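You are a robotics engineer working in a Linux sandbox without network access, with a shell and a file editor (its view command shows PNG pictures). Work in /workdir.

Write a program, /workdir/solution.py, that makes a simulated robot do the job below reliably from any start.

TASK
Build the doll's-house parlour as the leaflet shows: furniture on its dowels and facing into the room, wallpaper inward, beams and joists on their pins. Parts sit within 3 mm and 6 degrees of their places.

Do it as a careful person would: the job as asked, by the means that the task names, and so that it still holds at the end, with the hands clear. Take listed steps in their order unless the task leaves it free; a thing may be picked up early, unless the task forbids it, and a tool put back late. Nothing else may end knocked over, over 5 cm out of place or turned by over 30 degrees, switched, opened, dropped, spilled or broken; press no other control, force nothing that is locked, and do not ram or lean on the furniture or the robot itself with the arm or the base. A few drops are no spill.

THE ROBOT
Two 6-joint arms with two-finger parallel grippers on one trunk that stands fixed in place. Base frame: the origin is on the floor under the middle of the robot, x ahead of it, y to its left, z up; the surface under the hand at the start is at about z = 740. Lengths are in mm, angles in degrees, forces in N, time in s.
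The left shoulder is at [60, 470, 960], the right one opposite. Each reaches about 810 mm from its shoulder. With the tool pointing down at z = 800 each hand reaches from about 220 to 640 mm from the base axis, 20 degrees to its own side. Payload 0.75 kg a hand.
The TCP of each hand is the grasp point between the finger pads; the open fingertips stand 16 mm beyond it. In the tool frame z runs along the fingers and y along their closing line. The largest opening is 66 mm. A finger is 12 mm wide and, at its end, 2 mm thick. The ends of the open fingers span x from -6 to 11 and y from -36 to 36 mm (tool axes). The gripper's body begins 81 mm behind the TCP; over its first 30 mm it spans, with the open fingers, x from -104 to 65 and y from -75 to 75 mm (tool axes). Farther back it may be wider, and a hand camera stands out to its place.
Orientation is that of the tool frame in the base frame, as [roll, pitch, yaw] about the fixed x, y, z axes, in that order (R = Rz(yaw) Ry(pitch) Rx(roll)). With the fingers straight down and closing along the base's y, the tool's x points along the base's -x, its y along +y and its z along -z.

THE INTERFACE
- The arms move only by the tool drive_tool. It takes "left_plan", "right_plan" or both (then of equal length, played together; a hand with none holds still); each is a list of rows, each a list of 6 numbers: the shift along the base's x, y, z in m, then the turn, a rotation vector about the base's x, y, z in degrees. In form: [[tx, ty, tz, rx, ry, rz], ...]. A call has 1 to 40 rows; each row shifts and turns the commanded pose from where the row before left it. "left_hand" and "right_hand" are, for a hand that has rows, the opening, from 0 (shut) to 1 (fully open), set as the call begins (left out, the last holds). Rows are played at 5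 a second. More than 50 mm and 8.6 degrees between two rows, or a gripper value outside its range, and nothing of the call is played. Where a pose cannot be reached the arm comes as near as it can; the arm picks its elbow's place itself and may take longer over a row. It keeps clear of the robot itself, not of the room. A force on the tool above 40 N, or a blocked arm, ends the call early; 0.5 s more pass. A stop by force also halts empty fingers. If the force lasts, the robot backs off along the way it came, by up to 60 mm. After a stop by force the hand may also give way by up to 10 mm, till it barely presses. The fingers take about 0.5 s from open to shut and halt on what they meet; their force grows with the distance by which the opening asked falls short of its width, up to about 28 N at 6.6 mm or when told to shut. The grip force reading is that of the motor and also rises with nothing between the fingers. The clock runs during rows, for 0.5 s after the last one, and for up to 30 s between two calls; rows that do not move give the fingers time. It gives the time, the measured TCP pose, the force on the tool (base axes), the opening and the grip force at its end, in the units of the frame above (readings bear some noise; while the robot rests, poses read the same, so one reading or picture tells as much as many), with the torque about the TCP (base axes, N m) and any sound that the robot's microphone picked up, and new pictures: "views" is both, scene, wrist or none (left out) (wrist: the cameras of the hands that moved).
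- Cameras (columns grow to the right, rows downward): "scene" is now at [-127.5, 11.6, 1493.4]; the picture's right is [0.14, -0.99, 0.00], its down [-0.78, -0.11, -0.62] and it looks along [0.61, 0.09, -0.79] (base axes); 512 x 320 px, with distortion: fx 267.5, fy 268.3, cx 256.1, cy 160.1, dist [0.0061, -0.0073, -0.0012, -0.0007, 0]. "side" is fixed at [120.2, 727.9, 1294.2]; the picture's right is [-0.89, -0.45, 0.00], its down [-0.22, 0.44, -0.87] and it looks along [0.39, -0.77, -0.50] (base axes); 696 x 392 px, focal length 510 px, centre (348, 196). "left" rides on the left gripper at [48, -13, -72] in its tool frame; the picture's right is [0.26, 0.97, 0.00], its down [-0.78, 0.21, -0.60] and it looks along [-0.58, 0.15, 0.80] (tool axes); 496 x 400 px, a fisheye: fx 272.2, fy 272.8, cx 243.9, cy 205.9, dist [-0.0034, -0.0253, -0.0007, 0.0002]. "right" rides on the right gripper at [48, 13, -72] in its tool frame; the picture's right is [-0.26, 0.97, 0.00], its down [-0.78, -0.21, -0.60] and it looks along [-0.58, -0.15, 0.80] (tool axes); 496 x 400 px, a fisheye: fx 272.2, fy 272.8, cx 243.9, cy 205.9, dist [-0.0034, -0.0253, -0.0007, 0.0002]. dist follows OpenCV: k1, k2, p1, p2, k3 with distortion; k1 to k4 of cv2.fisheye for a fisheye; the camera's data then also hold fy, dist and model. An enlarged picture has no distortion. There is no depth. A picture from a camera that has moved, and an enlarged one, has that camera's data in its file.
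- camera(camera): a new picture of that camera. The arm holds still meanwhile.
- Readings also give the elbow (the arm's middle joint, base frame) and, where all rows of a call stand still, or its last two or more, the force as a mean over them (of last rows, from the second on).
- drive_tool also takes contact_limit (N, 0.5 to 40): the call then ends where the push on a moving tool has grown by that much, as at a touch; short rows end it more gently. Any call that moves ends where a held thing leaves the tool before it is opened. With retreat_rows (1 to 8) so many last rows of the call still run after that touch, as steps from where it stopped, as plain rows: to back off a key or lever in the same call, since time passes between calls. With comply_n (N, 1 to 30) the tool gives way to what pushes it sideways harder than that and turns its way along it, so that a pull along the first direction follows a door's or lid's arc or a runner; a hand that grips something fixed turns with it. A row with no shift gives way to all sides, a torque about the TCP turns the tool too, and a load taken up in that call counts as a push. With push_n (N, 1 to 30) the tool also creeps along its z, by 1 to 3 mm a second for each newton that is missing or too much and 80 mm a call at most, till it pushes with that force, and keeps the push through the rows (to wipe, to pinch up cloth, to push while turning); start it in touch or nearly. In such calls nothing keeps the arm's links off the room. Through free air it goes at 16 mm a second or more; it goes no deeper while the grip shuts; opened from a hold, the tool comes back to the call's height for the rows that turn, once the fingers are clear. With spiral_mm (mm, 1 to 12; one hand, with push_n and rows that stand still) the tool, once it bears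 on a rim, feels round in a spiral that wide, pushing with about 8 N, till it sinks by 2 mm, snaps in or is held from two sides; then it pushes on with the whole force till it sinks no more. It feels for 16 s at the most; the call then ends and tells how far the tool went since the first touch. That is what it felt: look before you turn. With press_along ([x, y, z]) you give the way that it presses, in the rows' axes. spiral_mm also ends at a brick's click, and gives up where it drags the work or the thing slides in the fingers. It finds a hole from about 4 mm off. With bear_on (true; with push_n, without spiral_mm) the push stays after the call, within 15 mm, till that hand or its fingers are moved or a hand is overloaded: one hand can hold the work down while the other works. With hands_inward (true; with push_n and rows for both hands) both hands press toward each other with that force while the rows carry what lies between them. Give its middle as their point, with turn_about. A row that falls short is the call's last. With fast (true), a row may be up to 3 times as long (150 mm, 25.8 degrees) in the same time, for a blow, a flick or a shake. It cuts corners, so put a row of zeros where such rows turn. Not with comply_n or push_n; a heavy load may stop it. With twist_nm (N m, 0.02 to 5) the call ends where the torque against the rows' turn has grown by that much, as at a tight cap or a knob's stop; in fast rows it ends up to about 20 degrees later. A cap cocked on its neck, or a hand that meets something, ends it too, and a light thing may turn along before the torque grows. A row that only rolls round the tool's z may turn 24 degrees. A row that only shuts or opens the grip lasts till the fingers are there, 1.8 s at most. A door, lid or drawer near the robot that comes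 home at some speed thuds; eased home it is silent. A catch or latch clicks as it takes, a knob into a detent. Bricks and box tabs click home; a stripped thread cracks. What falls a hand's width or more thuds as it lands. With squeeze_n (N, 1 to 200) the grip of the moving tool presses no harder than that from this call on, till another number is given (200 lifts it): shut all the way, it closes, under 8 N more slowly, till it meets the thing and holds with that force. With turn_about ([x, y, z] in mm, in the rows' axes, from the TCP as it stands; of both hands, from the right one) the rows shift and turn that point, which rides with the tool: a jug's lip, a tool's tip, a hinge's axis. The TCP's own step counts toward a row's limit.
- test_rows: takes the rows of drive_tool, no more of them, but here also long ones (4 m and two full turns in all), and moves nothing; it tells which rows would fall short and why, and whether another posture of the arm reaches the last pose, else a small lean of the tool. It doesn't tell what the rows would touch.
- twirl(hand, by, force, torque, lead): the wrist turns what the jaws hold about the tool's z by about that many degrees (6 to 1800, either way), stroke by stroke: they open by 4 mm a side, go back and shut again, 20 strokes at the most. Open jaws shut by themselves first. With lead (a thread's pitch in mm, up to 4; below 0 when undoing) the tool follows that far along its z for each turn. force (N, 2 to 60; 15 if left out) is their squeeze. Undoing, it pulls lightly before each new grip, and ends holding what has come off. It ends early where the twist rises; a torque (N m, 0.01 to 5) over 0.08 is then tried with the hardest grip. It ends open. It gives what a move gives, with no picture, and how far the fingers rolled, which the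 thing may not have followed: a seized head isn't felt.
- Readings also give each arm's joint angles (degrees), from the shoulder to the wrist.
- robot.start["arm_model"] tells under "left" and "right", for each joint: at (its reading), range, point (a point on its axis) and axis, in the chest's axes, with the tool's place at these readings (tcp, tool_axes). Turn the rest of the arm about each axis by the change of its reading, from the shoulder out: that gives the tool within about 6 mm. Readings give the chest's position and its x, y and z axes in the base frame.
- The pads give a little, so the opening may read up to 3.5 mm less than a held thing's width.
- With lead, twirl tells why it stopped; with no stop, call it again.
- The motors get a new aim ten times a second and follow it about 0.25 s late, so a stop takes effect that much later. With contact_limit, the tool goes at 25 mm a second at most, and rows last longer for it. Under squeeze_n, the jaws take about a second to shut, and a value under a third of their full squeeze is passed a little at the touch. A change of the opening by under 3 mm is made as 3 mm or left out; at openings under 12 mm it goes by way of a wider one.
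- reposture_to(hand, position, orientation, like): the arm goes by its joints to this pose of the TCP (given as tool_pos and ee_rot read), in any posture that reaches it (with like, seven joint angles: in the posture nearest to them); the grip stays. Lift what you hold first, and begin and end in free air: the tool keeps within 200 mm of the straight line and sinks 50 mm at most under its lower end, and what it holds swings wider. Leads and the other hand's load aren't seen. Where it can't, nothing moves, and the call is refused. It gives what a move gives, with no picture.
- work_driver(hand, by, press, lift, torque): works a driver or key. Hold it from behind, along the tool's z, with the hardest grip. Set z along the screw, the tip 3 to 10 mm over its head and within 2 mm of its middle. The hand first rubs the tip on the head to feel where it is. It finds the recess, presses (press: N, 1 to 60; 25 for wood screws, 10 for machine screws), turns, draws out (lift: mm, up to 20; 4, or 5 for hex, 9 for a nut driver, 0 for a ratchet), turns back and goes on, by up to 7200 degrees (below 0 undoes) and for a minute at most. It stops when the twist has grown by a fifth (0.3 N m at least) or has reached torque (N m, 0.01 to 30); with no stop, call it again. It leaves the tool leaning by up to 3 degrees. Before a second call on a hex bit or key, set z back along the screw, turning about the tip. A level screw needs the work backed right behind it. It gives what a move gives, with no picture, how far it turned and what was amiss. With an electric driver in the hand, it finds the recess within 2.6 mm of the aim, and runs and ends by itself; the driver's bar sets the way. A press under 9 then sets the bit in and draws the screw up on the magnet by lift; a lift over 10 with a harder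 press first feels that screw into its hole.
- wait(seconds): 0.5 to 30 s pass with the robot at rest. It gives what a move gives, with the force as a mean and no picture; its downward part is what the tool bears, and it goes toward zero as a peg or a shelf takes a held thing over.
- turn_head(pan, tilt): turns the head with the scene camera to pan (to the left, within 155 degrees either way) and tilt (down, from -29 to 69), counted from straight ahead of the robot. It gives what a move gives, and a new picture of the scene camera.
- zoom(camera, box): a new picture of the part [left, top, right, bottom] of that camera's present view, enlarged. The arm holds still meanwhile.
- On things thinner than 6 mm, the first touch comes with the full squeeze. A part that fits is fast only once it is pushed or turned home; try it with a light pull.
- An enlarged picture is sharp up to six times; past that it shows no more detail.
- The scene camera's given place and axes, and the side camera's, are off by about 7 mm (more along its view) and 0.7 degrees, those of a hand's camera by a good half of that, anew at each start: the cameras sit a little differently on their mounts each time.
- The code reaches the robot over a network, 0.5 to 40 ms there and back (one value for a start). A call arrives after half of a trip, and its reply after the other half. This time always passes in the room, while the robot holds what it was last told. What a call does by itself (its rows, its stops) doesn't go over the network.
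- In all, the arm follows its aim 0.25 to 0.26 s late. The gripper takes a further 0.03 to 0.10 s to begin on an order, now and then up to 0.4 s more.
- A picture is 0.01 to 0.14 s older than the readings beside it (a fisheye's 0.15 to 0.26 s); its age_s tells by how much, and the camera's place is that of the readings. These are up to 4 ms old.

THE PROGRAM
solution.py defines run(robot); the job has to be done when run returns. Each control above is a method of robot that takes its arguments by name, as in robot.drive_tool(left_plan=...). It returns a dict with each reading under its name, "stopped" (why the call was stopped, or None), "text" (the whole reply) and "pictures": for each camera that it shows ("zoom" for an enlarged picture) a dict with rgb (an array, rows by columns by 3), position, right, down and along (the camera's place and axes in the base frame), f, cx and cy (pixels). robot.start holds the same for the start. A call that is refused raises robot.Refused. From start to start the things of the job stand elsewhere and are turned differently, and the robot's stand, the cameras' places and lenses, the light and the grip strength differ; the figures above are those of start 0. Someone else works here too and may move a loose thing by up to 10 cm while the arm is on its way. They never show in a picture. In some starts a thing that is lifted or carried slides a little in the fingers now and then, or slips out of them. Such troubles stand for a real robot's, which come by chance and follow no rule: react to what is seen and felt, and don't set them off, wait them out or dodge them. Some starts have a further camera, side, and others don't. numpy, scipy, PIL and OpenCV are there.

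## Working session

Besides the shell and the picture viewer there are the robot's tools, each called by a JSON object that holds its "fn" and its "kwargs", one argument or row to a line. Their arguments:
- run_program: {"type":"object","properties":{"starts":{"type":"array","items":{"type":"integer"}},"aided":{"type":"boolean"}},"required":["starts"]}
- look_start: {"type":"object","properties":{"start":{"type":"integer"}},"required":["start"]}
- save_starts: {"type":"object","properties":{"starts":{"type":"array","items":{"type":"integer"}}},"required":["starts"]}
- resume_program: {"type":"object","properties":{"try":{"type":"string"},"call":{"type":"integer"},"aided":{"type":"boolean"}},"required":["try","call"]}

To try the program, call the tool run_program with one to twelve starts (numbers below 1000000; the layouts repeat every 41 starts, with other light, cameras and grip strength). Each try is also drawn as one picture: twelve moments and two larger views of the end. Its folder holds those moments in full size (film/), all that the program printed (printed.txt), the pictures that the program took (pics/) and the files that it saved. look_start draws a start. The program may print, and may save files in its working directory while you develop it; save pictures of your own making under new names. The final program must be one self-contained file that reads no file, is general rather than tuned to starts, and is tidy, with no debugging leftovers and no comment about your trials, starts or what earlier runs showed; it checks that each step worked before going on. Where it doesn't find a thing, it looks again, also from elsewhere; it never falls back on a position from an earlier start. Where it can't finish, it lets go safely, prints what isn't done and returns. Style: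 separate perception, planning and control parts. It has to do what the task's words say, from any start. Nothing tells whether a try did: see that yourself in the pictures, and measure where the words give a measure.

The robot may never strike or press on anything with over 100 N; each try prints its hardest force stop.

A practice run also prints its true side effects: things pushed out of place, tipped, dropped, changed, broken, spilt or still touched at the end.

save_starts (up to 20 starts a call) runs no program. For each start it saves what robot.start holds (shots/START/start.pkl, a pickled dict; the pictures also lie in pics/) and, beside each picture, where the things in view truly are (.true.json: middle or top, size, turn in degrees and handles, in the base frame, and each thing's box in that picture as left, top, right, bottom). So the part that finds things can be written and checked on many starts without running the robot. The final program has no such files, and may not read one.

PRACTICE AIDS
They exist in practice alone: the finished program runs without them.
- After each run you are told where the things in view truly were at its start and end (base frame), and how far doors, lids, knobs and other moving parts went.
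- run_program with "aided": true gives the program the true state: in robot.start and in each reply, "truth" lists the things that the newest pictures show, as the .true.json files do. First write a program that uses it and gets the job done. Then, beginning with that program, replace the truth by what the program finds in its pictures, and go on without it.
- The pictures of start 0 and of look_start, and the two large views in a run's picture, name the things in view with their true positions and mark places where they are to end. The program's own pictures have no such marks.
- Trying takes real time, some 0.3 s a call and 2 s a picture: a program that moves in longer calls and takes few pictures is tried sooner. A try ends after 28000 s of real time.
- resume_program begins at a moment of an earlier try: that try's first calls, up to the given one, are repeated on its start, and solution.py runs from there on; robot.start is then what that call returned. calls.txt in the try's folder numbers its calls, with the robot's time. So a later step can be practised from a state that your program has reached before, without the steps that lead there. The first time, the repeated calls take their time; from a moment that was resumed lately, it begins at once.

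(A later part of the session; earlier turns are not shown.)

```bash
cd /workdir; ls; ls src dev; wc -l src/*.py dev/*.py; cat build.sh
```

```text
build.sh
dev
pics
runs
shots
solution.py
src
start0
v
dev:
P.json
a1.py
a2.py
a3.py
a4.py
a5.py
a6.py
ba.pkl
ba.py
base.py
c1.py
c2.py
e2.py
e3.py
e4.py
e5.py
e6.py
f1.py
f2.py
f3.py
f4.py
lf.py
lf2.py
lib.py
mont.py
p1.py
plot.py
pm.py
r1.py
spy.py
t2.py
t3.py
truth.py
util.py
x1.py
x2.py
x3.py
x4.py

src:
00_head.py
10_models.py
15_arm.py
20_vision.py
22_reckon.py
23_world.py
24_kit.py
26_eyes.py
30_paths.py
31_grasps.py
33_plans.py
40_hand.py
42_moves.py
44_job.py
   173 src/00_head.py
   163 src/10_models.py
   105 src/15_arm.py
   309 src/20_vision.py
    79 src/22_reckon.py
    47 src/23_world.py
    33 src/24_kit.py
   108 src/26_eyes.py
   140 src/30_paths.py
   115 src/31_grasps.py
   210 src/33_plans.py
   116 src/40_hand.py
    71 src/42_moves.py
   142 src/44_job.py
    19 dev/a1.py
    21 dev/a2.py
    11 dev/a3.py
    38 dev/a4.py
    10 dev/a5.py
    18 dev/a6.py
    56 dev/ba.py
    70 dev/base.py
    18 dev/c1.py
    11 dev/c2.py
    32 dev/e2.py
    32 dev/e3.py
    35 dev/e4.py
    26 dev/e5.py
    26 dev/e6.py
    17 dev/f1.py
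    13 dev/f2.py
    25 dev/f3.py
    49 dev/f4.py
    15 dev/lf.py
    15 dev/lf2.py
    32 dev/lib.py
    14 dev/mont.py
    13 dev/p1.py
    18 dev/plot.py
   136 dev/pm.py
    21 dev/r1.py
    50 dev/spy.py
    19 dev/t2.py
     4 dev/t3.py
    13 dev/truth.py
    40 dev/util.py
    47 dev/x1.py
    18 dev/x2.py
    72 dev/x3.py
    15 dev/x4.py
  2880 total
#!/bin/sh
# build.sh [dev files]: concatenate the sources (and dev add-ons) into solution.py
cd /workdir; cat src/*.py "$@" > solution.py
```

```bash
cd /workdir; cat src/00_head.py src/10_models.py
```

```text
"""Build the doll's-house parlour with two arms.

The file has four parts: geometry and models, perception, planning and control.
Lengths are in mm and angles in degrees; a pose is a 4 x 4 matrix.
"""
import copy
import itertools

import cv2
import numpy as np
from scipy.ndimage import gaussian_filter1d, maximum_filter1d
from scipy.spatial import ConvexHull
from scipy.spatial.transform import Rotation

# ======================================================================================
# Geometry
# ======================================================================================

X, Y, Z = np.eye(3)


def unit(v):
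    v = np.asarray(v, float)
    return v / np.maximum(np.linalg.norm(v, axis=-1, keepdims=True), 1e-12)


def turn(vector):
    """Rotation matrix of a rotation vector in degrees."""
    return cv2.Rodrigues(np.radians(np.asarray(vector, float)))[0]


def turn_vector(matrix):
    return Rotation.from_matrix(matrix[:3, :3]).as_rotvec(degrees=True)


def pose(position=(0, 0, 0), rotation=None):
    T = np.eye(4)
    T[:3, 3] = position
    if rotation is not None:
        T[:3, :3] = rotation
    return T


def upright(x, y, z, yaw):
    return pose((x, y, z), turn(yaw * Z))


def inverse(T):
    return pose(-T[:3, :3].T @ T[:3, 3], T[:3, :3].T)


def apply(T, points):
    return np.asarray(points, float) @ T[:3, :3].T + T[:3, 3]


def shifted(T, by):
    return pose(T[:3, 3] + by, T[:3, :3])


def motion(twist, pivot):
    """The rigid motion that turns by twist[3:] about pivot and shifts by twist[:3]."""
    R = turn(twist[3:])
    return pose(pivot + twist[:3] - R @ pivot, R)


def twist_of(M, pivot):
    return np.r_[apply(M, pivot) - pivot, turn_vector(M)]


def gap(A, B):
    """Shift and turn, in the outer frame, that lead from pose A to pose B."""
    return np.r_[B[:3, 3] - A[:3, 3], turn_vector(B[:3, :3] @ A[:3, :3].T)]


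def blend(A, B, share):
    step = gap(A, B) * share
    return pose(A[:3, 3] + step[:3], turn(step[3:]) @ A[:3, :3])


def yaw_of(T):
    return np.degrees(np.arctan2(T[1, 0], T[0, 0]))


def lean_of(T):
    return np.degrees(np.arccos(np.clip(T[2, 2], -1, 1)))


def wrap(angle):
    return (angle + 180) % 360 - 180


class Solid:
    """A convex piece of one colour. Trust says how well its edges match the real thing."""

    def __init__(self, points, colour, trust=1.0):
        self.points, self.colour, self.trust = np.asarray(points, float), colour, trust


def box(xs, ys, zs, colour, trust=1.0):
    return Solid(list(itertools.product(xs, ys, zs)), colour, trust)


def lathe(x, y, profile, colour, trust=1.0, sides=12):
    """A round piece about an upright axis; profile lists (radius, height)."""
    a = np.arange(sides) * 2 * np.pi / sides
    grow = 2 / (1 + np.cos(np.pi / sides))
    return Solid([(x + grow * r * np.cos(t), y + grow * r * np.sin(t), z)
                  for r, z in profile for t in a], colour, trust)


def moved(solid, T):
    return Solid(apply(T, solid.points), solid.colour, solid.trust)


class Shape:
    """Convex solids and printed lines, laid out for ray casting and edge sampling."""

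    def __init__(self, solids, lines=()):
        self.solids, self.lines = solids, np.array(lines, float).reshape(-1, 2, 3)
        self.points = np.vstack([s.points for s in solids])
        planes, owner, edges, first = [], [], [], 0
        for index, solid in enumerate(solids):
            hull = ConvexHull(solid.points)
            alike = np.abs(hull.equations[:, None] - hull.equations).max(-1) < 1e-5
            kept, face = np.unique(alike.argmax(1), return_inverse=True)
            for a, neighbours in enumerate(hull.neighbors):
                for k, b in enumerate(neighbours):
                    if face[a] < face[b]:
                        ends = np.delete(hull.simplices[a], k) + first
                        edges.append((*ends, face[a] + len(owner), face[b] + len(owner)))
            planes.append(hull.equations[kept])
            owner += [index] * len(kept)
            first += len(solid.points)
        self.planes, self.owner, self.edges = np.vstack(planes), np.array(owner), np.array(edges)
        normals = self.planes[:, :3]
        self.creased = (normals[self.edges[:, 2]] * normals[self.edges[:, 3]]).sum(1) < 0.6
        self.colours = np.array([solids[i].colour for i in owner], float)
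        self.trust = np.array([solids[i].trust for i in owner])
        self.low, self.high = self.points.min(0), self.points.max(0)
        self.middle = (self.low + self.high) / 2
        self.radius = np.linalg.norm(self.points - self.middle, axis=1).max()

    def cast(self, origin, rays):
        """For rays from one origin: one over the distance to the first hit (0: none), and its face."""
        height = self.planes[:, :3] @ origin + self.planes[:, 3]
        height[np.abs(height) < 1e-6] = 1e-6
        outside = np.bincount(self.owner, height > 0) > 0
        front = np.flatnonzero(height > 0)
        back = np.flatnonzero((height < 0) & outside[self.owner])
        if not len(front):
            return np.zeros(len(rays)), np.zeros(len(rays), int)
        slopes = (-self.planes[:, :3] / height[:, None]).astype(np.float32)
        rays = rays.T.astype(np.float32)
        entries = slopes[front] @ rays
        starts = np.flatnonzero(np.diff(self.owner[front], prepend=-1))
        enter = np.minimum.reduceat(entries, starts)
        leave = np.maximum.reduceat(slopes[back] @ rays,
                                    np.flatnonzero(np.diff(self.owner[back], prepend=-1)))
        enter[(enter <= leave) | (enter < 0)] = 0
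        solid = np.flatnonzero(outside)[enter.argmax(0)]
        entries[self.owner[front][:, None] != solid] = np.inf
        return enter.max(0), front[entries.argmin(0)]


class Body:
    """A shape at a pose."""

    def __init__(self, name, shape, at=None):
        self.name, self.shape, self.pose = name, shape, np.eye(4) if at is None else at

    @property
    def middle(self):
        return apply(self.pose, self.shape.middle)


# ======================================================================================
# Models. The kit frame has its origin under the middle of the parlour floor, on the mat,
# with x to the back of the room and y to its left. A part's own frame has x along its
# long side and its front towards -y, with the origin in the middle of its foot.
# ======================================================================================

GREEN, BENCH, PINE, OAK, DARK = (98, 128, 108), (205, 165, 110), (190, 140, 88), (200, 145, 75), (68, 54, 50)
RUG, CREAM, BLACK, DOWEL, WALNUT = (165, 52, 52), (225, 195, 135), (24, 22, 20), (205, 170, 115), (92, 56, 38)
PALE, STONE, BLUE, DEAL, RUBBER = (230, 195, 135), (205, 200, 190), (62, 78, 135), (195, 150, 90), (30, 27, 25)

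FLOOR_TOP, BENCH_TOP = 18.0, -10.0
MAT_X, MAT_Y = (-190.0, 130.0), (-400.0, 400.0)
SOCKETS = [(x, y) for x in (65, -65) for y in (100, -100)]
POST_HEIGHT, WALL_HEIGHT, BEAM_HEIGHT = 110.0, 108.0, 9.5


def both(size):
    return np.array([-size, size], float)


def peg(x, y, z, radius, height, trust):
    return lathe(x, y, [(radius, z), (radius, z + height - 1.3), (radius - 0.9, z + height)], DOWEL, trust)


def patch(x, y, z, radius, colour):
    return lathe(x, y, [(radius, z), (radius, z + 0.05)], colour, 0.4)


def dial(x, y, z, radius, colour):
    return moved(patch(0, 0, 0, radius, colour), pose((x, y, z), turn(90 * X)))


def cushion(xs, ys, zs, bevel=1.5):
    spans = [(min(s), max(s)) for s in (xs, ys, zs)]
    points = [p for k in range(3) for p in itertools.product(
        *[(low, high) if j == k else (low + bevel, high - bevel) for j, (low, high) in enumerate(spans)])]
    return Solid(points, BLUE, 0.6)


def mat_shape():
    lines = [[(x, MAT_Y[0], 0), (x, MAT_Y[1], 0)] for x in 50 * np.arange(-3, 4) - 30.55]
    lines += [[(MAT_X[0], y, 0), (MAT_X[1], y, 0)] for y in 50 * np.arange(-7, 8) - 0.42]
    return Shape([box((-190, 129.2), both(399.85), (-0.05, 0), GREEN),
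                  box((-189.99, 129.19), both(399.84), (BENCH_TOP, -0.02), (150, 95, 50)),
                  box((-240, 420), both(640), (-40, BENCH_TOP), BENCH, 1e-9)], lines)


DOWELS = [(52, 74), (52, 48), (52, 18), (52, -18), (53, -63), (-18, 32), (-8.84, -34.63), (-19.16, -49.37)]


def floor_shape():
    top = FLOOR_TOP - 0.15
    solids = [box(both(83.1), both(118), (0, top), DARK), box(both(83.11), both(94.75), (top - 0.01, top + 0.02), OAK),
              box((-59.9, 19.8), (-76, 68.5), (top, top + 0.04), CREAM, 0.3),
              box((-58, 17.9), (-74.1, 66.6), (top, top + 0.06), RUG)]
    solids += [box(x + both(5.2), y + both(5.2), (top, top + 0.03), BLACK, 0.5) for x, y in SOCKETS]
    solids += [peg(x, y, top, 2.45, 6.6, 0.5) for x, y in DOWELS]
    for side in (-1, 1):
        solids += [box(side * np.array([84.1, 92]), both(60), (0, 7.5), PINE),
                   box(both(50), side * np.array([119, 127]), (0, 7.5), PINE)]
    border = [(x, y, top + 0.06) for x, y in ((-49.6, -65.7), (9.5, -65.7), (9.5, 58.2), (-49.6, 58.2))]
    return Shape(solids, [(border[k], border[k - 1]) for k in range(4)])


def wall_rack_shape():
    solids = []
    for x, side in itertools.product((-45.1, 24.8, 94.8), (-1, 1)):
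        xs = x + side * np.array([3, 9.9])
        solids.append(box(xs, 272 + both(55.8), (0, 5.3), PINE))
        solids += [box(xs, 272 + end + both(3.8), (5.3, 17.3), PINE) for end in (-50, 50)]
    return Shape(solids)


FIXTURES = [Body("mat", mat_shape()), Body("floor", floor_shape()), Body("wall rack", wall_rack_shape()),
            Body("post rack", Shape([box(-145 + both(16), 272 + both(96), (0, 14), PINE)])),
            Body("rails", Shape([box((-45, 113.9), y + both(3.9), (0, 7.8), PINE) for y in (-330, -220.3)]))]


def fireplace_shape():
    return Shape([box(both(28), both(8.95), (0, 8.2), STONE), box(both(28), both(8.95), (48.2, 51.8), STONE),
                  box(both(26), (-4.9, 8.94), (38.2, 48.2), STONE), box(both(16), (6.4, 8.93), (8.2, 38.2), (35, 32, 30))]
                 + [box((16 * s, 26 * s), (-4.9, 8.94), (8.2, 38.2), STONE) for s in (-1, 1)])


def dresser_shape():
    return Shape([box(both(23), both(8.9), (0, 36.1), DEAL), box(both(23), (-1.8, 8.9), (36.1, 76.2), DEAL),
                  box(both(23), (-4.85, 8.9), (76.2, 78.9), DEAL),
                  box(both(22.9), (-1.82, -1.8), (36.1, 76.2), (150, 100, 45), 0.3)]
                 + [dial(x, -1.82, z, 5, (215, 195, 160)) for x in (-14.5, 0, 14.5) for z in (47.5, 66)])


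def clock_shape():
    return Shape([box(both(10.9), both(7.8), (0, 7.8), WALNUT), box(both(9.9), both(6.6), (7.8, 22), WALNUT),
                  box(both(7.4), (-5.2, 6.2), (22, 64.4), WALNUT), box(both(9.9), both(6.8), (64.4, 84.9), WALNUT),
                  dial(0, -6.8, 74.5, 7.6, (215, 195, 150))])


def armchair_shape():
    return Shape([box(both(16.85), both(15.85), (0, 9.2), WALNUT), cushion(both(11), (-15.75, 9.2), (7.7, 18.6)),
                  cushion(both(16.8), (9.2, 15.8), (7.7, 43.85))]
                 + [cushion((11 * s, 16.8 * s), (-15.75, 9.2), (7.7, 27.9)) for s in (-1, 1)])


def table_shape():
    return Shape([lathe(0, 0, [(13.65, 0), (13.65, 7.9)], WALNUT, sides=24), lathe(0, 0, [(5.6, 7.9), (5.6, 26)], WALNUT),
                  lathe(0, 0, [(20.95, 26), (20.95, 33)], (120, 72, 48), sides=24)])


def post_shape():
    corners = [box((2.8 * a, 8.75 * a), (2.8 * b, 8.75 * b), (0, POST_HEIGHT + 0.01), WALNUT) for a in (-1, 1) for b in (-1, 1)]
    return Shape(corners + [box(both(4.85), both(4.85), (0, POST_HEIGHT), WALNUT, 0.3), peg(0, 0, POST_HEIGHT, 3, 11, 1),
                            box(both(4.8), both(4.8), (-11, 0), DOWEL)])


def wall_shape(half, paper, fittings):
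    """A papered panel; fittings lists (half width, heights, how far proud, colour, trust)."""
    return Shape([box(both(half), both(2), (0, 107.6), (220, 185, 125)),
                  box(both(half + 0.01), (-2.02, -2), (32.9, 107.61), paper),
                  box(both(half + 0.01), (-2.02, -2), (-0.01, 32.9), (200, 190, 165))]
                 + [box(both(w), (-2 - proud, -2), zs, colour, trust) for w, zs, proud, colour, trust in fittings])


def beam_shape():
    return Shape([box(both(108.8), both(9), (0, BEAM_HEIGHT), (110, 64, 44))]
                 + [peg(x, 0, BEAM_HEIGHT, 2.35, 9.4, 0.6) for x in both(36)]
                 + [patch(x, 0, BEAM_HEIGHT, 3.6, (35, 22, 18)) for x in both(100)])


def joist_shape():
    return Shape([box(both(74), both(6.5), (0, 8.7), PALE)] + [patch(x, 0, 8.7, 2.95, (85, 60, 35)) for x in both(65)])


SHAPES = {
    "fireplace": fireplace_shape(), "dresser": dresser_shape(), "clock": clock_shape(),
    "armchair": armchair_shape(), "table": table_shape(), "post": post_shape(),
    "long wall": wall_shape(94.35, (190, 160, 65), [(17.8, (61.9, 87.6), 1.5, (170, 125, 35), 0.5),
                                                    (15.3, (64.4, 85.1), 1.52, (125, 150, 135), 0.4)]),
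    "door wall": wall_shape(59.25, (160, 95, 85), [(18.8, (0.1, 82.5), 0.5, (95, 62, 30), 1)]),
    "window wall": wall_shape(59.25, (105, 135, 80), [(21.9, (34.2, 89.8), 1.5, (205, 200, 185), 1),
                                                      (18.9, (37.7, 86.3), 1.52, (120, 150, 165), 0.4)]),
    "beam": beam_shape(), "joist": joist_shape()}


def slab(z, xs, ys):
    return [(x, y, z) for x in xs for y in ys]


def finger_shape(side, trust, grow=0.0):
    """One finger in the tool frame, with the hand shut."""
    wider = both(grow)
    tip = slab(16 + grow, wider + (-1.1, 8.9), wider + (-0.1, 1.4))
    knuckle = slab(-34, wider + (-18.7, 18.7), wider + (4.7, 23.4))
    root = (slab(-34.01, wider + (-19.7, 20.7), wider + (4.2, 25)) + slab(-46, wider + (-27, 30), wider + (4, 27))
            + slab(-56, wider + (-27, 30), wider + (4.5, 27)) + slab(-78, (-20, 20), wider + (5, 28)))
    return Shape([Solid(np.array(tip + knuckle) * (1, side, 1), RUBBER, trust),
                  Solid(np.array(root) * (1, side, 1), RUBBER, 0)])


FINGERS = {side: finger_shape(side, 1) for side in (-1, 1)}
FINGER_MASKS = {side: finger_shape(side, 0, 1.2) for side in (-1, 1)}
FULL_OPENING = 66.0
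```

```bash
cd /workdir; cat src/15_arm.py src/20_vision.py
```

```text
# The arms. Joint angles q hold six values; all of these functions take stacks of them too.

SIDES = {"left": 1, "right": -1}
SHOULDER = np.array([60.0, 470.0, 960.0])
LINKS = np.array([(0, 0, 0), (59.5, 0, 300), (0, 0, 300), (0, 0, 0), (0, 0, 0), (0, 0, 199.8)])
UPPER_ARM, ELBOW_KINK = np.hypot(59.5, 300), np.degrees(np.arctan2(59.5, 300))
JOINT_LOW, JOINT_HIGH = np.array([-90, -60, 15, -172, 11, -172]), np.array([110, 70, 165, 172, 124, 172])


def spin(axis, angle):
    """Rotation matrices about the coordinate axis of that index."""
    angle = np.radians(angle)
    R = np.zeros(np.shape(angle) + (3, 3))
    a, b = (axis + 1) % 3, (axis + 2) % 3
    R[..., axis, axis] = 1
    R[..., a, a] = R[..., b, b] = np.cos(angle)
    R[..., b, a], R[..., a, b] = np.sin(angle), -np.sin(angle)
    return R


def link_poses(side, q):
    """Pose of each link at its far end, in the base frame; the last one is the tool's."""
    q = np.asarray(q, float)
    poses = np.tile(np.eye(4), q.shape + (1, 1))
    R, p = np.eye(3), SHOULDER * (1, side, 1)
    for j, axis in enumerate((2, 1, 1, 2, 1, 2)):
        R = R @ spin(axis, q[..., j] * (-side if axis == 2 else 1))
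        p = p + R @ LINKS[j]
        poses[..., j, :3, :3], poses[..., j, :3, 3] = R, p
    return poses


def forward(side, q):
    return link_poses(side, q)[..., 5, :, :]


def joint_axes(side, links):
    return np.array([-side * T[:3, 2] if j in (0, 3, 5) else T[:3, 1] for j, T in enumerate(links)])


def joint_motions(side, q, pivot):
    """The twist about pivot that one degree of each joint makes, as columns."""
    links = link_poses(side, q)
    axes, points = joint_axes(side, links), links[[0, 0, 1, 2, 3, 4], :3, 3]
    return np.c_[np.radians(np.cross(axes, pivot - points)), axes].T


def gravity_levers(side, q):
    """For each joint, the torque of a unit weight at unit distance along upper arm, forearm and hand."""
    links = link_poses(side, q)
    along = np.array([unit(links[1, :3, :3] @ LINKS[1]), links[2, :3, 2], links[5, :3, 2]])
    return joint_axes(side, links) @ np.cross(Z, along).T * (np.arange(6)[:, None] <= (1, 2, 4))


def backward(side, T):
    """Joint angles, with the elbow up, for tool poses; beyond reach the elbow comes out straight."""
    wrist = T[..., :3, 3] - LINKS[5, 2] * T[..., :3, 2] - SHOULDER * (1, side, 1)
    heading = np.degrees(np.arctan2(wrist[..., 1], wrist[..., 0]))
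    bend = np.arccos(np.clip(((wrist ** 2).sum(-1) - UPPER_ARM ** 2 - 300 ** 2) / (600 * UPPER_ARM), -1, 1))
    shoulder = np.degrees(np.arctan2(np.hypot(wrist[..., 0], wrist[..., 1]), wrist[..., 2])
                          - np.arctan2(300 * np.sin(bend), UPPER_ARM + 300 * np.cos(bend))) - ELBOW_KINK
    elbow = np.degrees(bend) + ELBOW_KINK
    M = np.swapaxes(spin(2, heading) @ spin(1, shoulder + elbow), -1, -2) @ T[..., :3, :3]
    hand = np.degrees([np.arctan2(M[..., 1, 2], M[..., 0, 2]), np.arccos(np.clip(M[..., 2, 2], -1, 1)),
                       np.arctan2(M[..., 2, 1], -M[..., 2, 0])])
    return np.stack([-side * heading, shoulder, elbow, -side * hand[0], hand[1], -side * hand[2]], -1)


def within_limits(q, margin=0.0):
    return ((q > JOINT_LOW + margin) & (q < JOINT_HIGH - margin)).all(-1)


def brick(xs, ys, zs):
    return slab(zs[0], xs, ys) + slab(zs[1], xs, ys)


def hand_pieces(side, opening):
    """Corners of the convex pieces of a hand, in the tool frame; the two finger ends come first."""
    tip = slab(16, (-1.5, 9.5), (0, 2)) + slab(-34, (-19, 19), (3, 23.5))
    root = brick((-27, 30), (4, 28), (-34, -78))
    fingers = [(np.array(piece) + (0, opening / 2, 0)) * (1, s, 1) for piece in (tip, root) for s in (-1, 1)]
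    return np.array(fingers + [brick((-22, 30), both(77), (-77, -108)), brick((-120, -22), both(25), (-84, -140)),
                               brick((30, 65), both(13) - 13 * side, (-69, -105)),
                               brick((-42, 32), both(32), (-108, -225))], float)


def hand_blocks(side, opening):
    """The same hand as boxes along the tool's axes, with its tapering fingers cut in slices."""
    pieces, cuts = hand_pieces(side, opening), (0, 0.12, 0.27, 0.48, 0.72, 1)
    return np.vstack([[np.vstack([p[:4] + share * (p[4:] - p[:4]) for share in ends])
                       for p in pieces[:2] for ends in zip(cuts, cuts[1:])], pieces[2:]])


FOREARM = np.array([brick(both(28), both(32), (25, -320))], float)
UPPER_LINK = np.array([slab(20, both(30), both(35)) + slab(-300, both(30) - 59.5, both(35))], float)


def arm_mask(pieces):
    return Shape([Solid(corners, RUBBER, 0) for corners in pieces])


PALM_MASKS = {side: arm_mask(hand_pieces(side, 0)[4:]) for side in (-1, 1)}
LINK_MASKS = {1: arm_mask(UPPER_LINK), 2: arm_mask(FOREARM)}


# ======================================================================================
# Perception: pictures, and fitting models to their edges
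# ======================================================================================

class View:
    """One picture with its lens, and the camera's pose."""

    def __init__(self, picture):
        axes = np.array([picture["right"], picture["down"], picture["along"]], float).T
        u, _, v = np.linalg.svd(axes)
        self.read_pose = pose(picture["position"], u @ v)
        self.pose = self.read_pose.copy()
        self.focal = np.array([picture["f"], picture.get("fy", picture["f"])], float)
        self.centre = np.array([picture["cx"], picture["cy"]], float)
        self.lens = np.array(picture.get("dist", np.zeros(5)), float)
        self.fisheye = picture.get("model") == "fisheye"
        self.rgb = np.asarray(picture["rgb"], np.float32)
        self.size = np.array(self.rgb.shape[1::-1])
        self.doubt, self.masks = np.zeros((6, 6)), []

    def slack(self, pivot):
        """Covariance, about pivot, of how far a model there may seem off in this view alone."""
        line = pivot - self.pose[:3, 3]
        slack = repivot(self.doubt, self.pose[:3, 3], pivot) + spread_of(0.08 + 0.1 * np.linalg.norm(line) / self.focal[0], 0.12)
        slack[:3, :3] += np.outer(line, line) * 0.008 ** 2
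        return slack

    def _bend(self, xy):
        """Lens distortion of ideal picture coordinates."""
        k, r2 = self.lens, (xy ** 2).sum(-1, keepdims=True)
        if self.fisheye:
            return xy * (1 + r2 * (k[0] + r2 * (k[1] + r2 * (k[2] + r2 * k[3]))))
        slant = k[[3, 2]]
        return (xy * (1 + r2 * (k[0] + r2 * (k[1] + r2 * k[4])))
                + 2 * xy * (xy @ slant)[..., None] + r2 * slant)

    def project(self, points):
        """Pixels of points; those behind the camera come out far outside the picture."""
        p = (np.asarray(points, float) - self.pose[:3, 3]) @ self.pose[:3, :3]
        r = np.hypot(p[..., :1], p[..., 1:2]) + 1e-9
        angle = np.arctan2(r, p[..., 2:])
        limit = 1.3 if self.fisheye or not self.lens.any() else 0.95
        xy = p[..., :2] / r * (angle if self.fisheye else np.tan(np.minimum(angle, limit)))
        return np.where(angle < limit, self._bend(xy) * self.focal + self.centre, -1e4)

    def rays(self, pixels):
        seen = (np.asarray(pixels, float) - self.centre) / self.focal
        xy = seen.copy()
        for _ in range(8 if self.lens.any() else 0):
            xy += seen - self._bend(xy)
        if self.fisheye:
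            angle = np.linalg.norm(xy, axis=-1, keepdims=True) + 1e-9
            local = np.concatenate([xy / angle * np.sin(angle), np.cos(angle)], -1)
        else:
            local = unit(np.concatenate([xy, np.ones_like(xy[..., :1])], -1))
        return local @ self.pose[:3, :3].T

    def inside(self, pixels, margin=4):
        ok = ((pixels > margin) & (pixels < self.size - 1 - margin)).all(-1)
        if self.fisheye:
            ok &= np.linalg.norm((pixels - self.centre) / self.focal, axis=-1) < 0.98
        return ok

    def sample(self, pixels, image=None):
        pixels = pixels.astype(np.float32)
        return cv2.remap(self.rgb if image is None else image, pixels[..., 0], pixels[..., 1],
                         cv2.INTER_LINEAR, borderMode=cv2.BORDER_REPLICATE)


class Hits:
    """What rays from one point meet first among some bodies."""

    def __init__(self, bodies, origin, rays):
        count = len(rays)
        nearness, self.trust = np.zeros(count), np.ones(count)
        self.body, self.face = np.full(count, -1), np.full(count, -1)
        self.normal, self.albedo = np.zeros((count, 3)), np.full((count, 3), np.nan)
        for index, body in enumerate(bodies):
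            shape, R = body.shape, body.pose[:3, :3]
            towards = body.middle - origin
            reach = towards @ towards - shape.radius ** 2
            chosen = np.flatnonzero(rays @ towards > np.sqrt(reach)) if reach > 0 else np.arange(count)
            if not len(chosen):
                continue
            near, face = shape.cast((origin - body.pose[:3, 3]) @ R, rays[chosen] @ R)
            first = near > nearness[chosen]
            chosen, face = chosen[first], face[first]
            nearness[chosen], self.body[chosen], self.face[chosen] = near[first], index, face
            self.normal[chosen] = shape.planes[face, :3] @ R.T
            self.albedo[chosen], self.trust[chosen] = shape.colours[face], shape.trust[face]
        self.distance = 1 / np.maximum(nearness, 1e-6)
        self.colour = self.albedo * (0.7 + 0.3 * self.normal[:, 2:])


def tone(rgb):
    """Brightness and two hue values, in which exposure, colour cast and shade are offsets."""
    mix = np.array([[0.35, 0.45, 0.2], [1, -1, 0], [0.5, 0.5, -1]], np.float32)
    return np.log(np.maximum(rgb, 0) + 12) @ mix.T


class Outline:
    """Points on the visible edges of some bodies, with how each edge should look in a view."""

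    def __init__(self, view, bodies, others=(), spacing=4.0, most=1200):
        self.view, eye = view, view.pose[:3, 3]
        found = [self._candidates(index, body, spacing) for index, body in enumerate(bodies)]
        points, tangents, owner, trust, is_line, source = (np.concatenate(c) for c in zip(*found))
        pixels = view.project(points)
        keep = np.flatnonzero(view.inside(pixels))
        keep = keep[np.unique(np.linspace(0, len(keep) - 1, min(len(keep), 3 * most)).astype(int))]
        points, tangents, pixels, is_line = points[keep], tangents[keep], pixels[keep], is_line[keep]
        along = unit(view.project(points + 0.05 * tangents) - pixels)
        across = along[:, ::-1] * (1, -1)
        offsets = np.array([-2.6, -0.5, 0.5, 2.6])
        rays = view.rays(pixels + offsets[:, None, None] * across)
        hits = Hits(list(bodies) + list(others), eye, rays.reshape(-1, 3))
        colour, normal = hits.colour.reshape(4, -1, 3), hits.normal.reshape(4, -1, 3)
        distance = np.linalg.norm(points - eye, axis=1)
        nearest = hits.distance.reshape(4, -1)
        slack = 1 + 4 * distance / view.focal[0]
        own = (hits.body.reshape(4, -1) == owner[keep]) & (np.abs(nearest - distance) < 3 * slack)
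        visible = own[1:3].any(0) & (nearest[1:3].min(0) > distance - 3 * slack)
        blocked = (hits.trust.reshape(4, -1) == 0).any(0)
        tones = tone(colour)
        step = tones[2] - tones[1]
        unknown = np.isnan(step).any(1)
        differs = (unknown | (np.abs(step).max(1) > 0.06) | ((normal[1] * normal[2]).sum(1) < 0.6)
                   | (np.abs(nearest[1] - nearest[2]) > 6 * slack))
        change = np.nan_to_num(np.abs(tones[[0, 3]] - tones[[1, 2]])).max((0, 2))
        crowded = change > 0.08 + 0.25 * np.nan_to_num(np.abs(step).max(1))
        good = np.flatnonzero(visible & ~blocked & np.where(is_line, ~differs & ~crowded, differs))
        good = good[np.unique(np.linspace(0, len(good) - 1, min(len(good), most)).astype(int))]
        self.points, self.pixels, self.across = points[good], pixels[good], across[good]
        self.step, self.is_line, self.distance = step[good], is_line[good], distance[good]
        self.owner, self.source = owner[keep][good], source[keep][good]
        self.trust = trust[keep][good] * np.where(crowded[good], 0.35, 1)
        sheet = np.cross(rays[1], tangents)[good]
        self.gradient = sheet / ((sheet * (rays[2] - rays[1])[good]).sum(1) * self.distance + 1e-12)[:, None]

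    def _candidates(self, index, body, spacing):
        shape, view = body.shape, self.view
        eye = apply(inverse(body.pose), view.pose[:3, 3])
        facing = shape.planes[:, :3] @ eye + shape.planes[:, 3] > 0
        a, b = facing[shape.edges[:, 2]], facing[shape.edges[:, 3]]
        trust = shape.trust[shape.edges[:, 2]]
        chosen = np.flatnonzero(((a != b) | (a & shape.creased)) & (trust > 0))
        ends = np.vstack([shape.points[shape.edges[chosen, :2]], shape.lines])
        trust = np.r_[trust[chosen], np.full(len(shape.lines), 0.6)]
        name = np.r_[chosen, -1 - np.arange(len(shape.lines))]
        run = ends[:, 1] - ends[:, 0]
        sweep = np.arccos(np.clip((unit(ends[:, 0] - eye) * unit(ends[:, 1] - eye)).sum(1), -1, 1))
        count = np.floor(sweep * view.focal[0] / spacing + name * 0.618 % 1).astype(int)
        edge = np.repeat(np.arange(len(ends)), count)
        share = (np.arange(len(edge)) - np.repeat(np.cumsum(count) - count, count) + 0.5) / count[edge]
        return (apply(body.pose, ends[edge, 0] + share[:, None] * run[edge]),
                unit(run[edge]) @ body.pose[:3, :3].T, np.full(len(edge), index), trust[edge],
                name[edge] < 0, np.c_[name[edge], share])

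    def __len__(self):
        return len(self.points)

    def search(self, reach):
        """Score, for each point, the places across its edge where the picture may show that edge."""
        self.offsets = np.arange(-reach - 3, reach + 3.1, 0.5)
        grid = self.pixels[:, None] + self.offsets[:, None] * self.across[:, None]
        along = self.across[:, None, ::-1] * (1, -1)
        rgb = sum(self.view.sample(grid + k * along) for k in (-1.3, 0, 1.3)) / 3
        tones = tone(gaussian_filter1d(rgb, 1.0, axis=1))
        before, after = np.roll(tones, 4, 1), np.roll(tones, -4, 1)
        jump, expected = after - before, self.step[:, None]
        size = np.linalg.norm(jump * (1, 1.5, 1), axis=2)
        spread = (0.4, 0.1, 0.14) + 0.35 * np.abs(expected) + 0.06 * np.abs(expected[..., :1])
        misfit = np.nan_to_num((((jump - 0.85 * expected) / spread) ** 2).sum(2), nan=1.5)
        score = size ** 2 / (size ** 2 + 0.012) * np.exp(-0.35 * misfit)
        slope = np.linalg.norm(gaussian_filter1d(rgb, 1.3, axis=1, order=1), axis=2)
        if self.is_line.any():
            light = rgb[self.is_line].sum(2)
            slope[self.is_line] = -gaussian_filter1d(light - light.mean(1, keepdims=True), 2.6, axis=1,
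                                                     order=2, truncate=6)
            ridge = np.maximum(tones - np.maximum(np.roll(tones, 6, 1), np.roll(tones, -6, 1)), 0)
            ridge = ridge[self.is_line, :, 0]
            score[self.is_line] = ridge ** 2 / (ridge ** 2 + 0.0015)
        left, right = np.roll(slope, 1, 1), np.roll(slope, -1, 1)
        peak = (slope > left) & (slope >= right) & (np.abs(self.offsets) <= reach)
        self.score = np.where(peak & self.view.inside(grid, 1), score, 0)
        self.place = self.offsets + 0.25 * (left - right) / np.minimum(left + right - 2 * slope, -1e-6)
        return self

    def jacobian(self, pivot):
        """Pixels that each point moves across its edge per mm and per degree about pivot."""
        return np.c_[self.gradient, np.radians(np.cross(self.points - pivot, self.gradient))]

    def match(self, predicted, width):
        """For each point: where its edge lies, near the predicted offset, and how surely."""
        weight = self.score * np.exp(-0.5 * ((self.place - predicted[:, None]) / width) ** 2)
        weight = weight ** 2
        total = weight.sum(1)
        return (weight * self.place).sum(1) / (total + 1e-12), total / (total + 0.06)

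    def support(self, predicted, width):
        """How well the picture backs each row of predicted offsets."""
        blurred = maximum_filter1d(self.score, 2 * int(width) + 1, axis=1)
        blurred = gaussian_filter1d(blurred, max(width, 0.8), axis=1)
        blurred[:, [0, -1]] = 0
        index = np.clip(np.rint((predicted - self.offsets[0]) * 2), 0, len(self.offsets) - 1).astype(int)
        return blurred[np.arange(len(self)), index] @ self.trust


class Fit:
    """A rigid motion about a pivot that brings model edges onto picture edges.

    Slacks hold, for each outline, the covariance of what its view alone may be off by.
    """

    def __init__(self, outlines, slacks, pivot, prior, offset, widths, start):
        self.twist, self.own = start, np.zeros((len(outlines), 6))
        jacobians = [o.jacobian(pivot) for o in outlines]
        for width in widths:
            grams, pulls, self.counts = [], [], []
            for outline, J, slack, own in zip(outlines, jacobians, slacks, self.own):
                place, sure = outline.match(J @ (self.twist + own), width)
                weighted = J.T * sure * outline.trust / (1.5 * width ** 2)
                damping = np.linalg.inv(np.eye(6) + weighted @ J @ slack)
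                grams.append(damping @ weighted @ J)
                pulls.append(damping @ weighted @ place)
                self.counts.append(float(sure @ outline.trust))
            self.information = sum(grams)
            self.twist = np.linalg.solve(self.information + prior, sum(pulls) - prior @ offset)
            self.own = [slack @ (pull - gram @ self.twist) for slack, pull, gram in zip(slacks, pulls, grams)]
        self.covariance = np.linalg.inv(self.information + prior)
        self.count = sum(self.counts)
        self.share = self.count / max(sum(o.trust.sum() for o in outlines), 1e-6)
        self.motion = motion(self.twist, pivot)


def align(outline_of, move, pivot, covariance, rounds=4, slack_of=lambda view: np.zeros((6, 6))):
    """Fit edges, given the covariance of the motion about pivot that may be needed.

    outline_of() gives the present outlines and move(M) shifts the model by M.
    Returns the last Fit, or None where too little of the model is in view.
    """
    prior, total, fit = np.linalg.inv(covariance), np.eye(4), None
    doubt, random = covariance, np.random.default_rng(0)
    for _ in range(rounds):
        outlines = [o for o in outline_of() if len(o) >= 8]
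        if not outlines:
            return None
        jacobians, slacks = [o.jacobian(pivot) for o in outlines], [slack_of(o.view) for o in outlines]
        J = np.vstack(jacobians)
        spread = np.percentile(np.sqrt(((J @ doubt) * J).sum(1)), 80)
        loose = max(np.median(np.sqrt(((j @ slack) * j).sum(1))) for j, slack in zip(jacobians, slacks))
        for o in outlines:
            o.search(int(np.clip(2.6 * np.hypot(spread, loose) + 2, 4, 48)))
        offset = twist_of(total, pivot)
        starts, width = [np.zeros(6)], max(spread, 1.0)
        if spread > 1.5:
            starts, width = _likely_twists(outlines, jacobians, doubt, spread, random), 1.5 + spread / 12
        widths = np.geomspace(1.3 * np.hypot(width, min(loose, 2)), 0.7, 6)
        fits = [Fit(outlines, slacks, pivot, prior, offset, widths, start) for start in starts]
        fit = max(fits, key=lambda f: f.count - 0.5 * (offset + f.twist) @ prior @ (offset + f.twist))
        move(fit.motion)
        total = fit.motion @ total
        travel = np.percentile(np.abs(J @ fit.twist), 90)
        if travel < 0.7 and spread < 3:
            break
        doubt = doubt * min(1.0, (0.5 + 0.2 * travel) / max(spread, 1e-6)) ** 2
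    return fit


def _likely_twists(outlines, jacobians, covariance, spread, random):
    """Search the motions that the covariance allows; returns the few best that differ."""
    root, J = np.linalg.cholesky(covariance), np.vstack(jacobians)
    units = random.normal(size=(int(np.clip(250 * spread, 500, 4000)), 6)) * 1.15
    units[0] = 0
    best = units[:1]
    for share, width in ((0.3, 0.3), (0.12, 0.18), (0.05, 0.08), (0, 0.05)):
        twists = units @ root.T
        value = sum(o.support((twists @ j.T).astype(np.float32), max(1.0, width * spread * 2))
                    for o, j in zip(outlines, jacobians)) - (units ** 2).sum(1)
        best = units[np.argsort(-value)[:40]]
        units = np.vstack([best, np.repeat(best, 15, 0) + share * random.normal(size=(600, 6))])
    kept = []
    for twist in best @ root.T:
        if all(np.std(J @ (twist - other)) > 1.5 for other in kept):
            kept.append(twist)
    return kept[:4]


def spread_of(shift, angle):
    """Covariance of a motion from the deviations of its shifts and turns."""
    return np.diag(np.r_[np.broadcast_to(shift, 3), np.broadcast_to(angle, 3)].astype(float) ** 2)


def locate_camera(view, landmarks, others, covariance, carried=()):
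    """Correct view.pose, and the bodies carried with the camera, by bodies whose poses are known."""
    def move(M):
        for thing in (view, *carried):
            thing.pose = inverse(M) @ thing.pose

    return align(lambda: [Outline(view, landmarks, [*others, *carried])], move, view.pose[:3, 3].copy(), covariance)


def repivot(covariance, old, new):
    """The covariance of a motion about one pivot, as that about another."""
    A = np.eye(6)
    A[:3, 3:] = np.radians(np.cross(np.eye(3), new - old)).T
    return A @ covariance @ A.T
```

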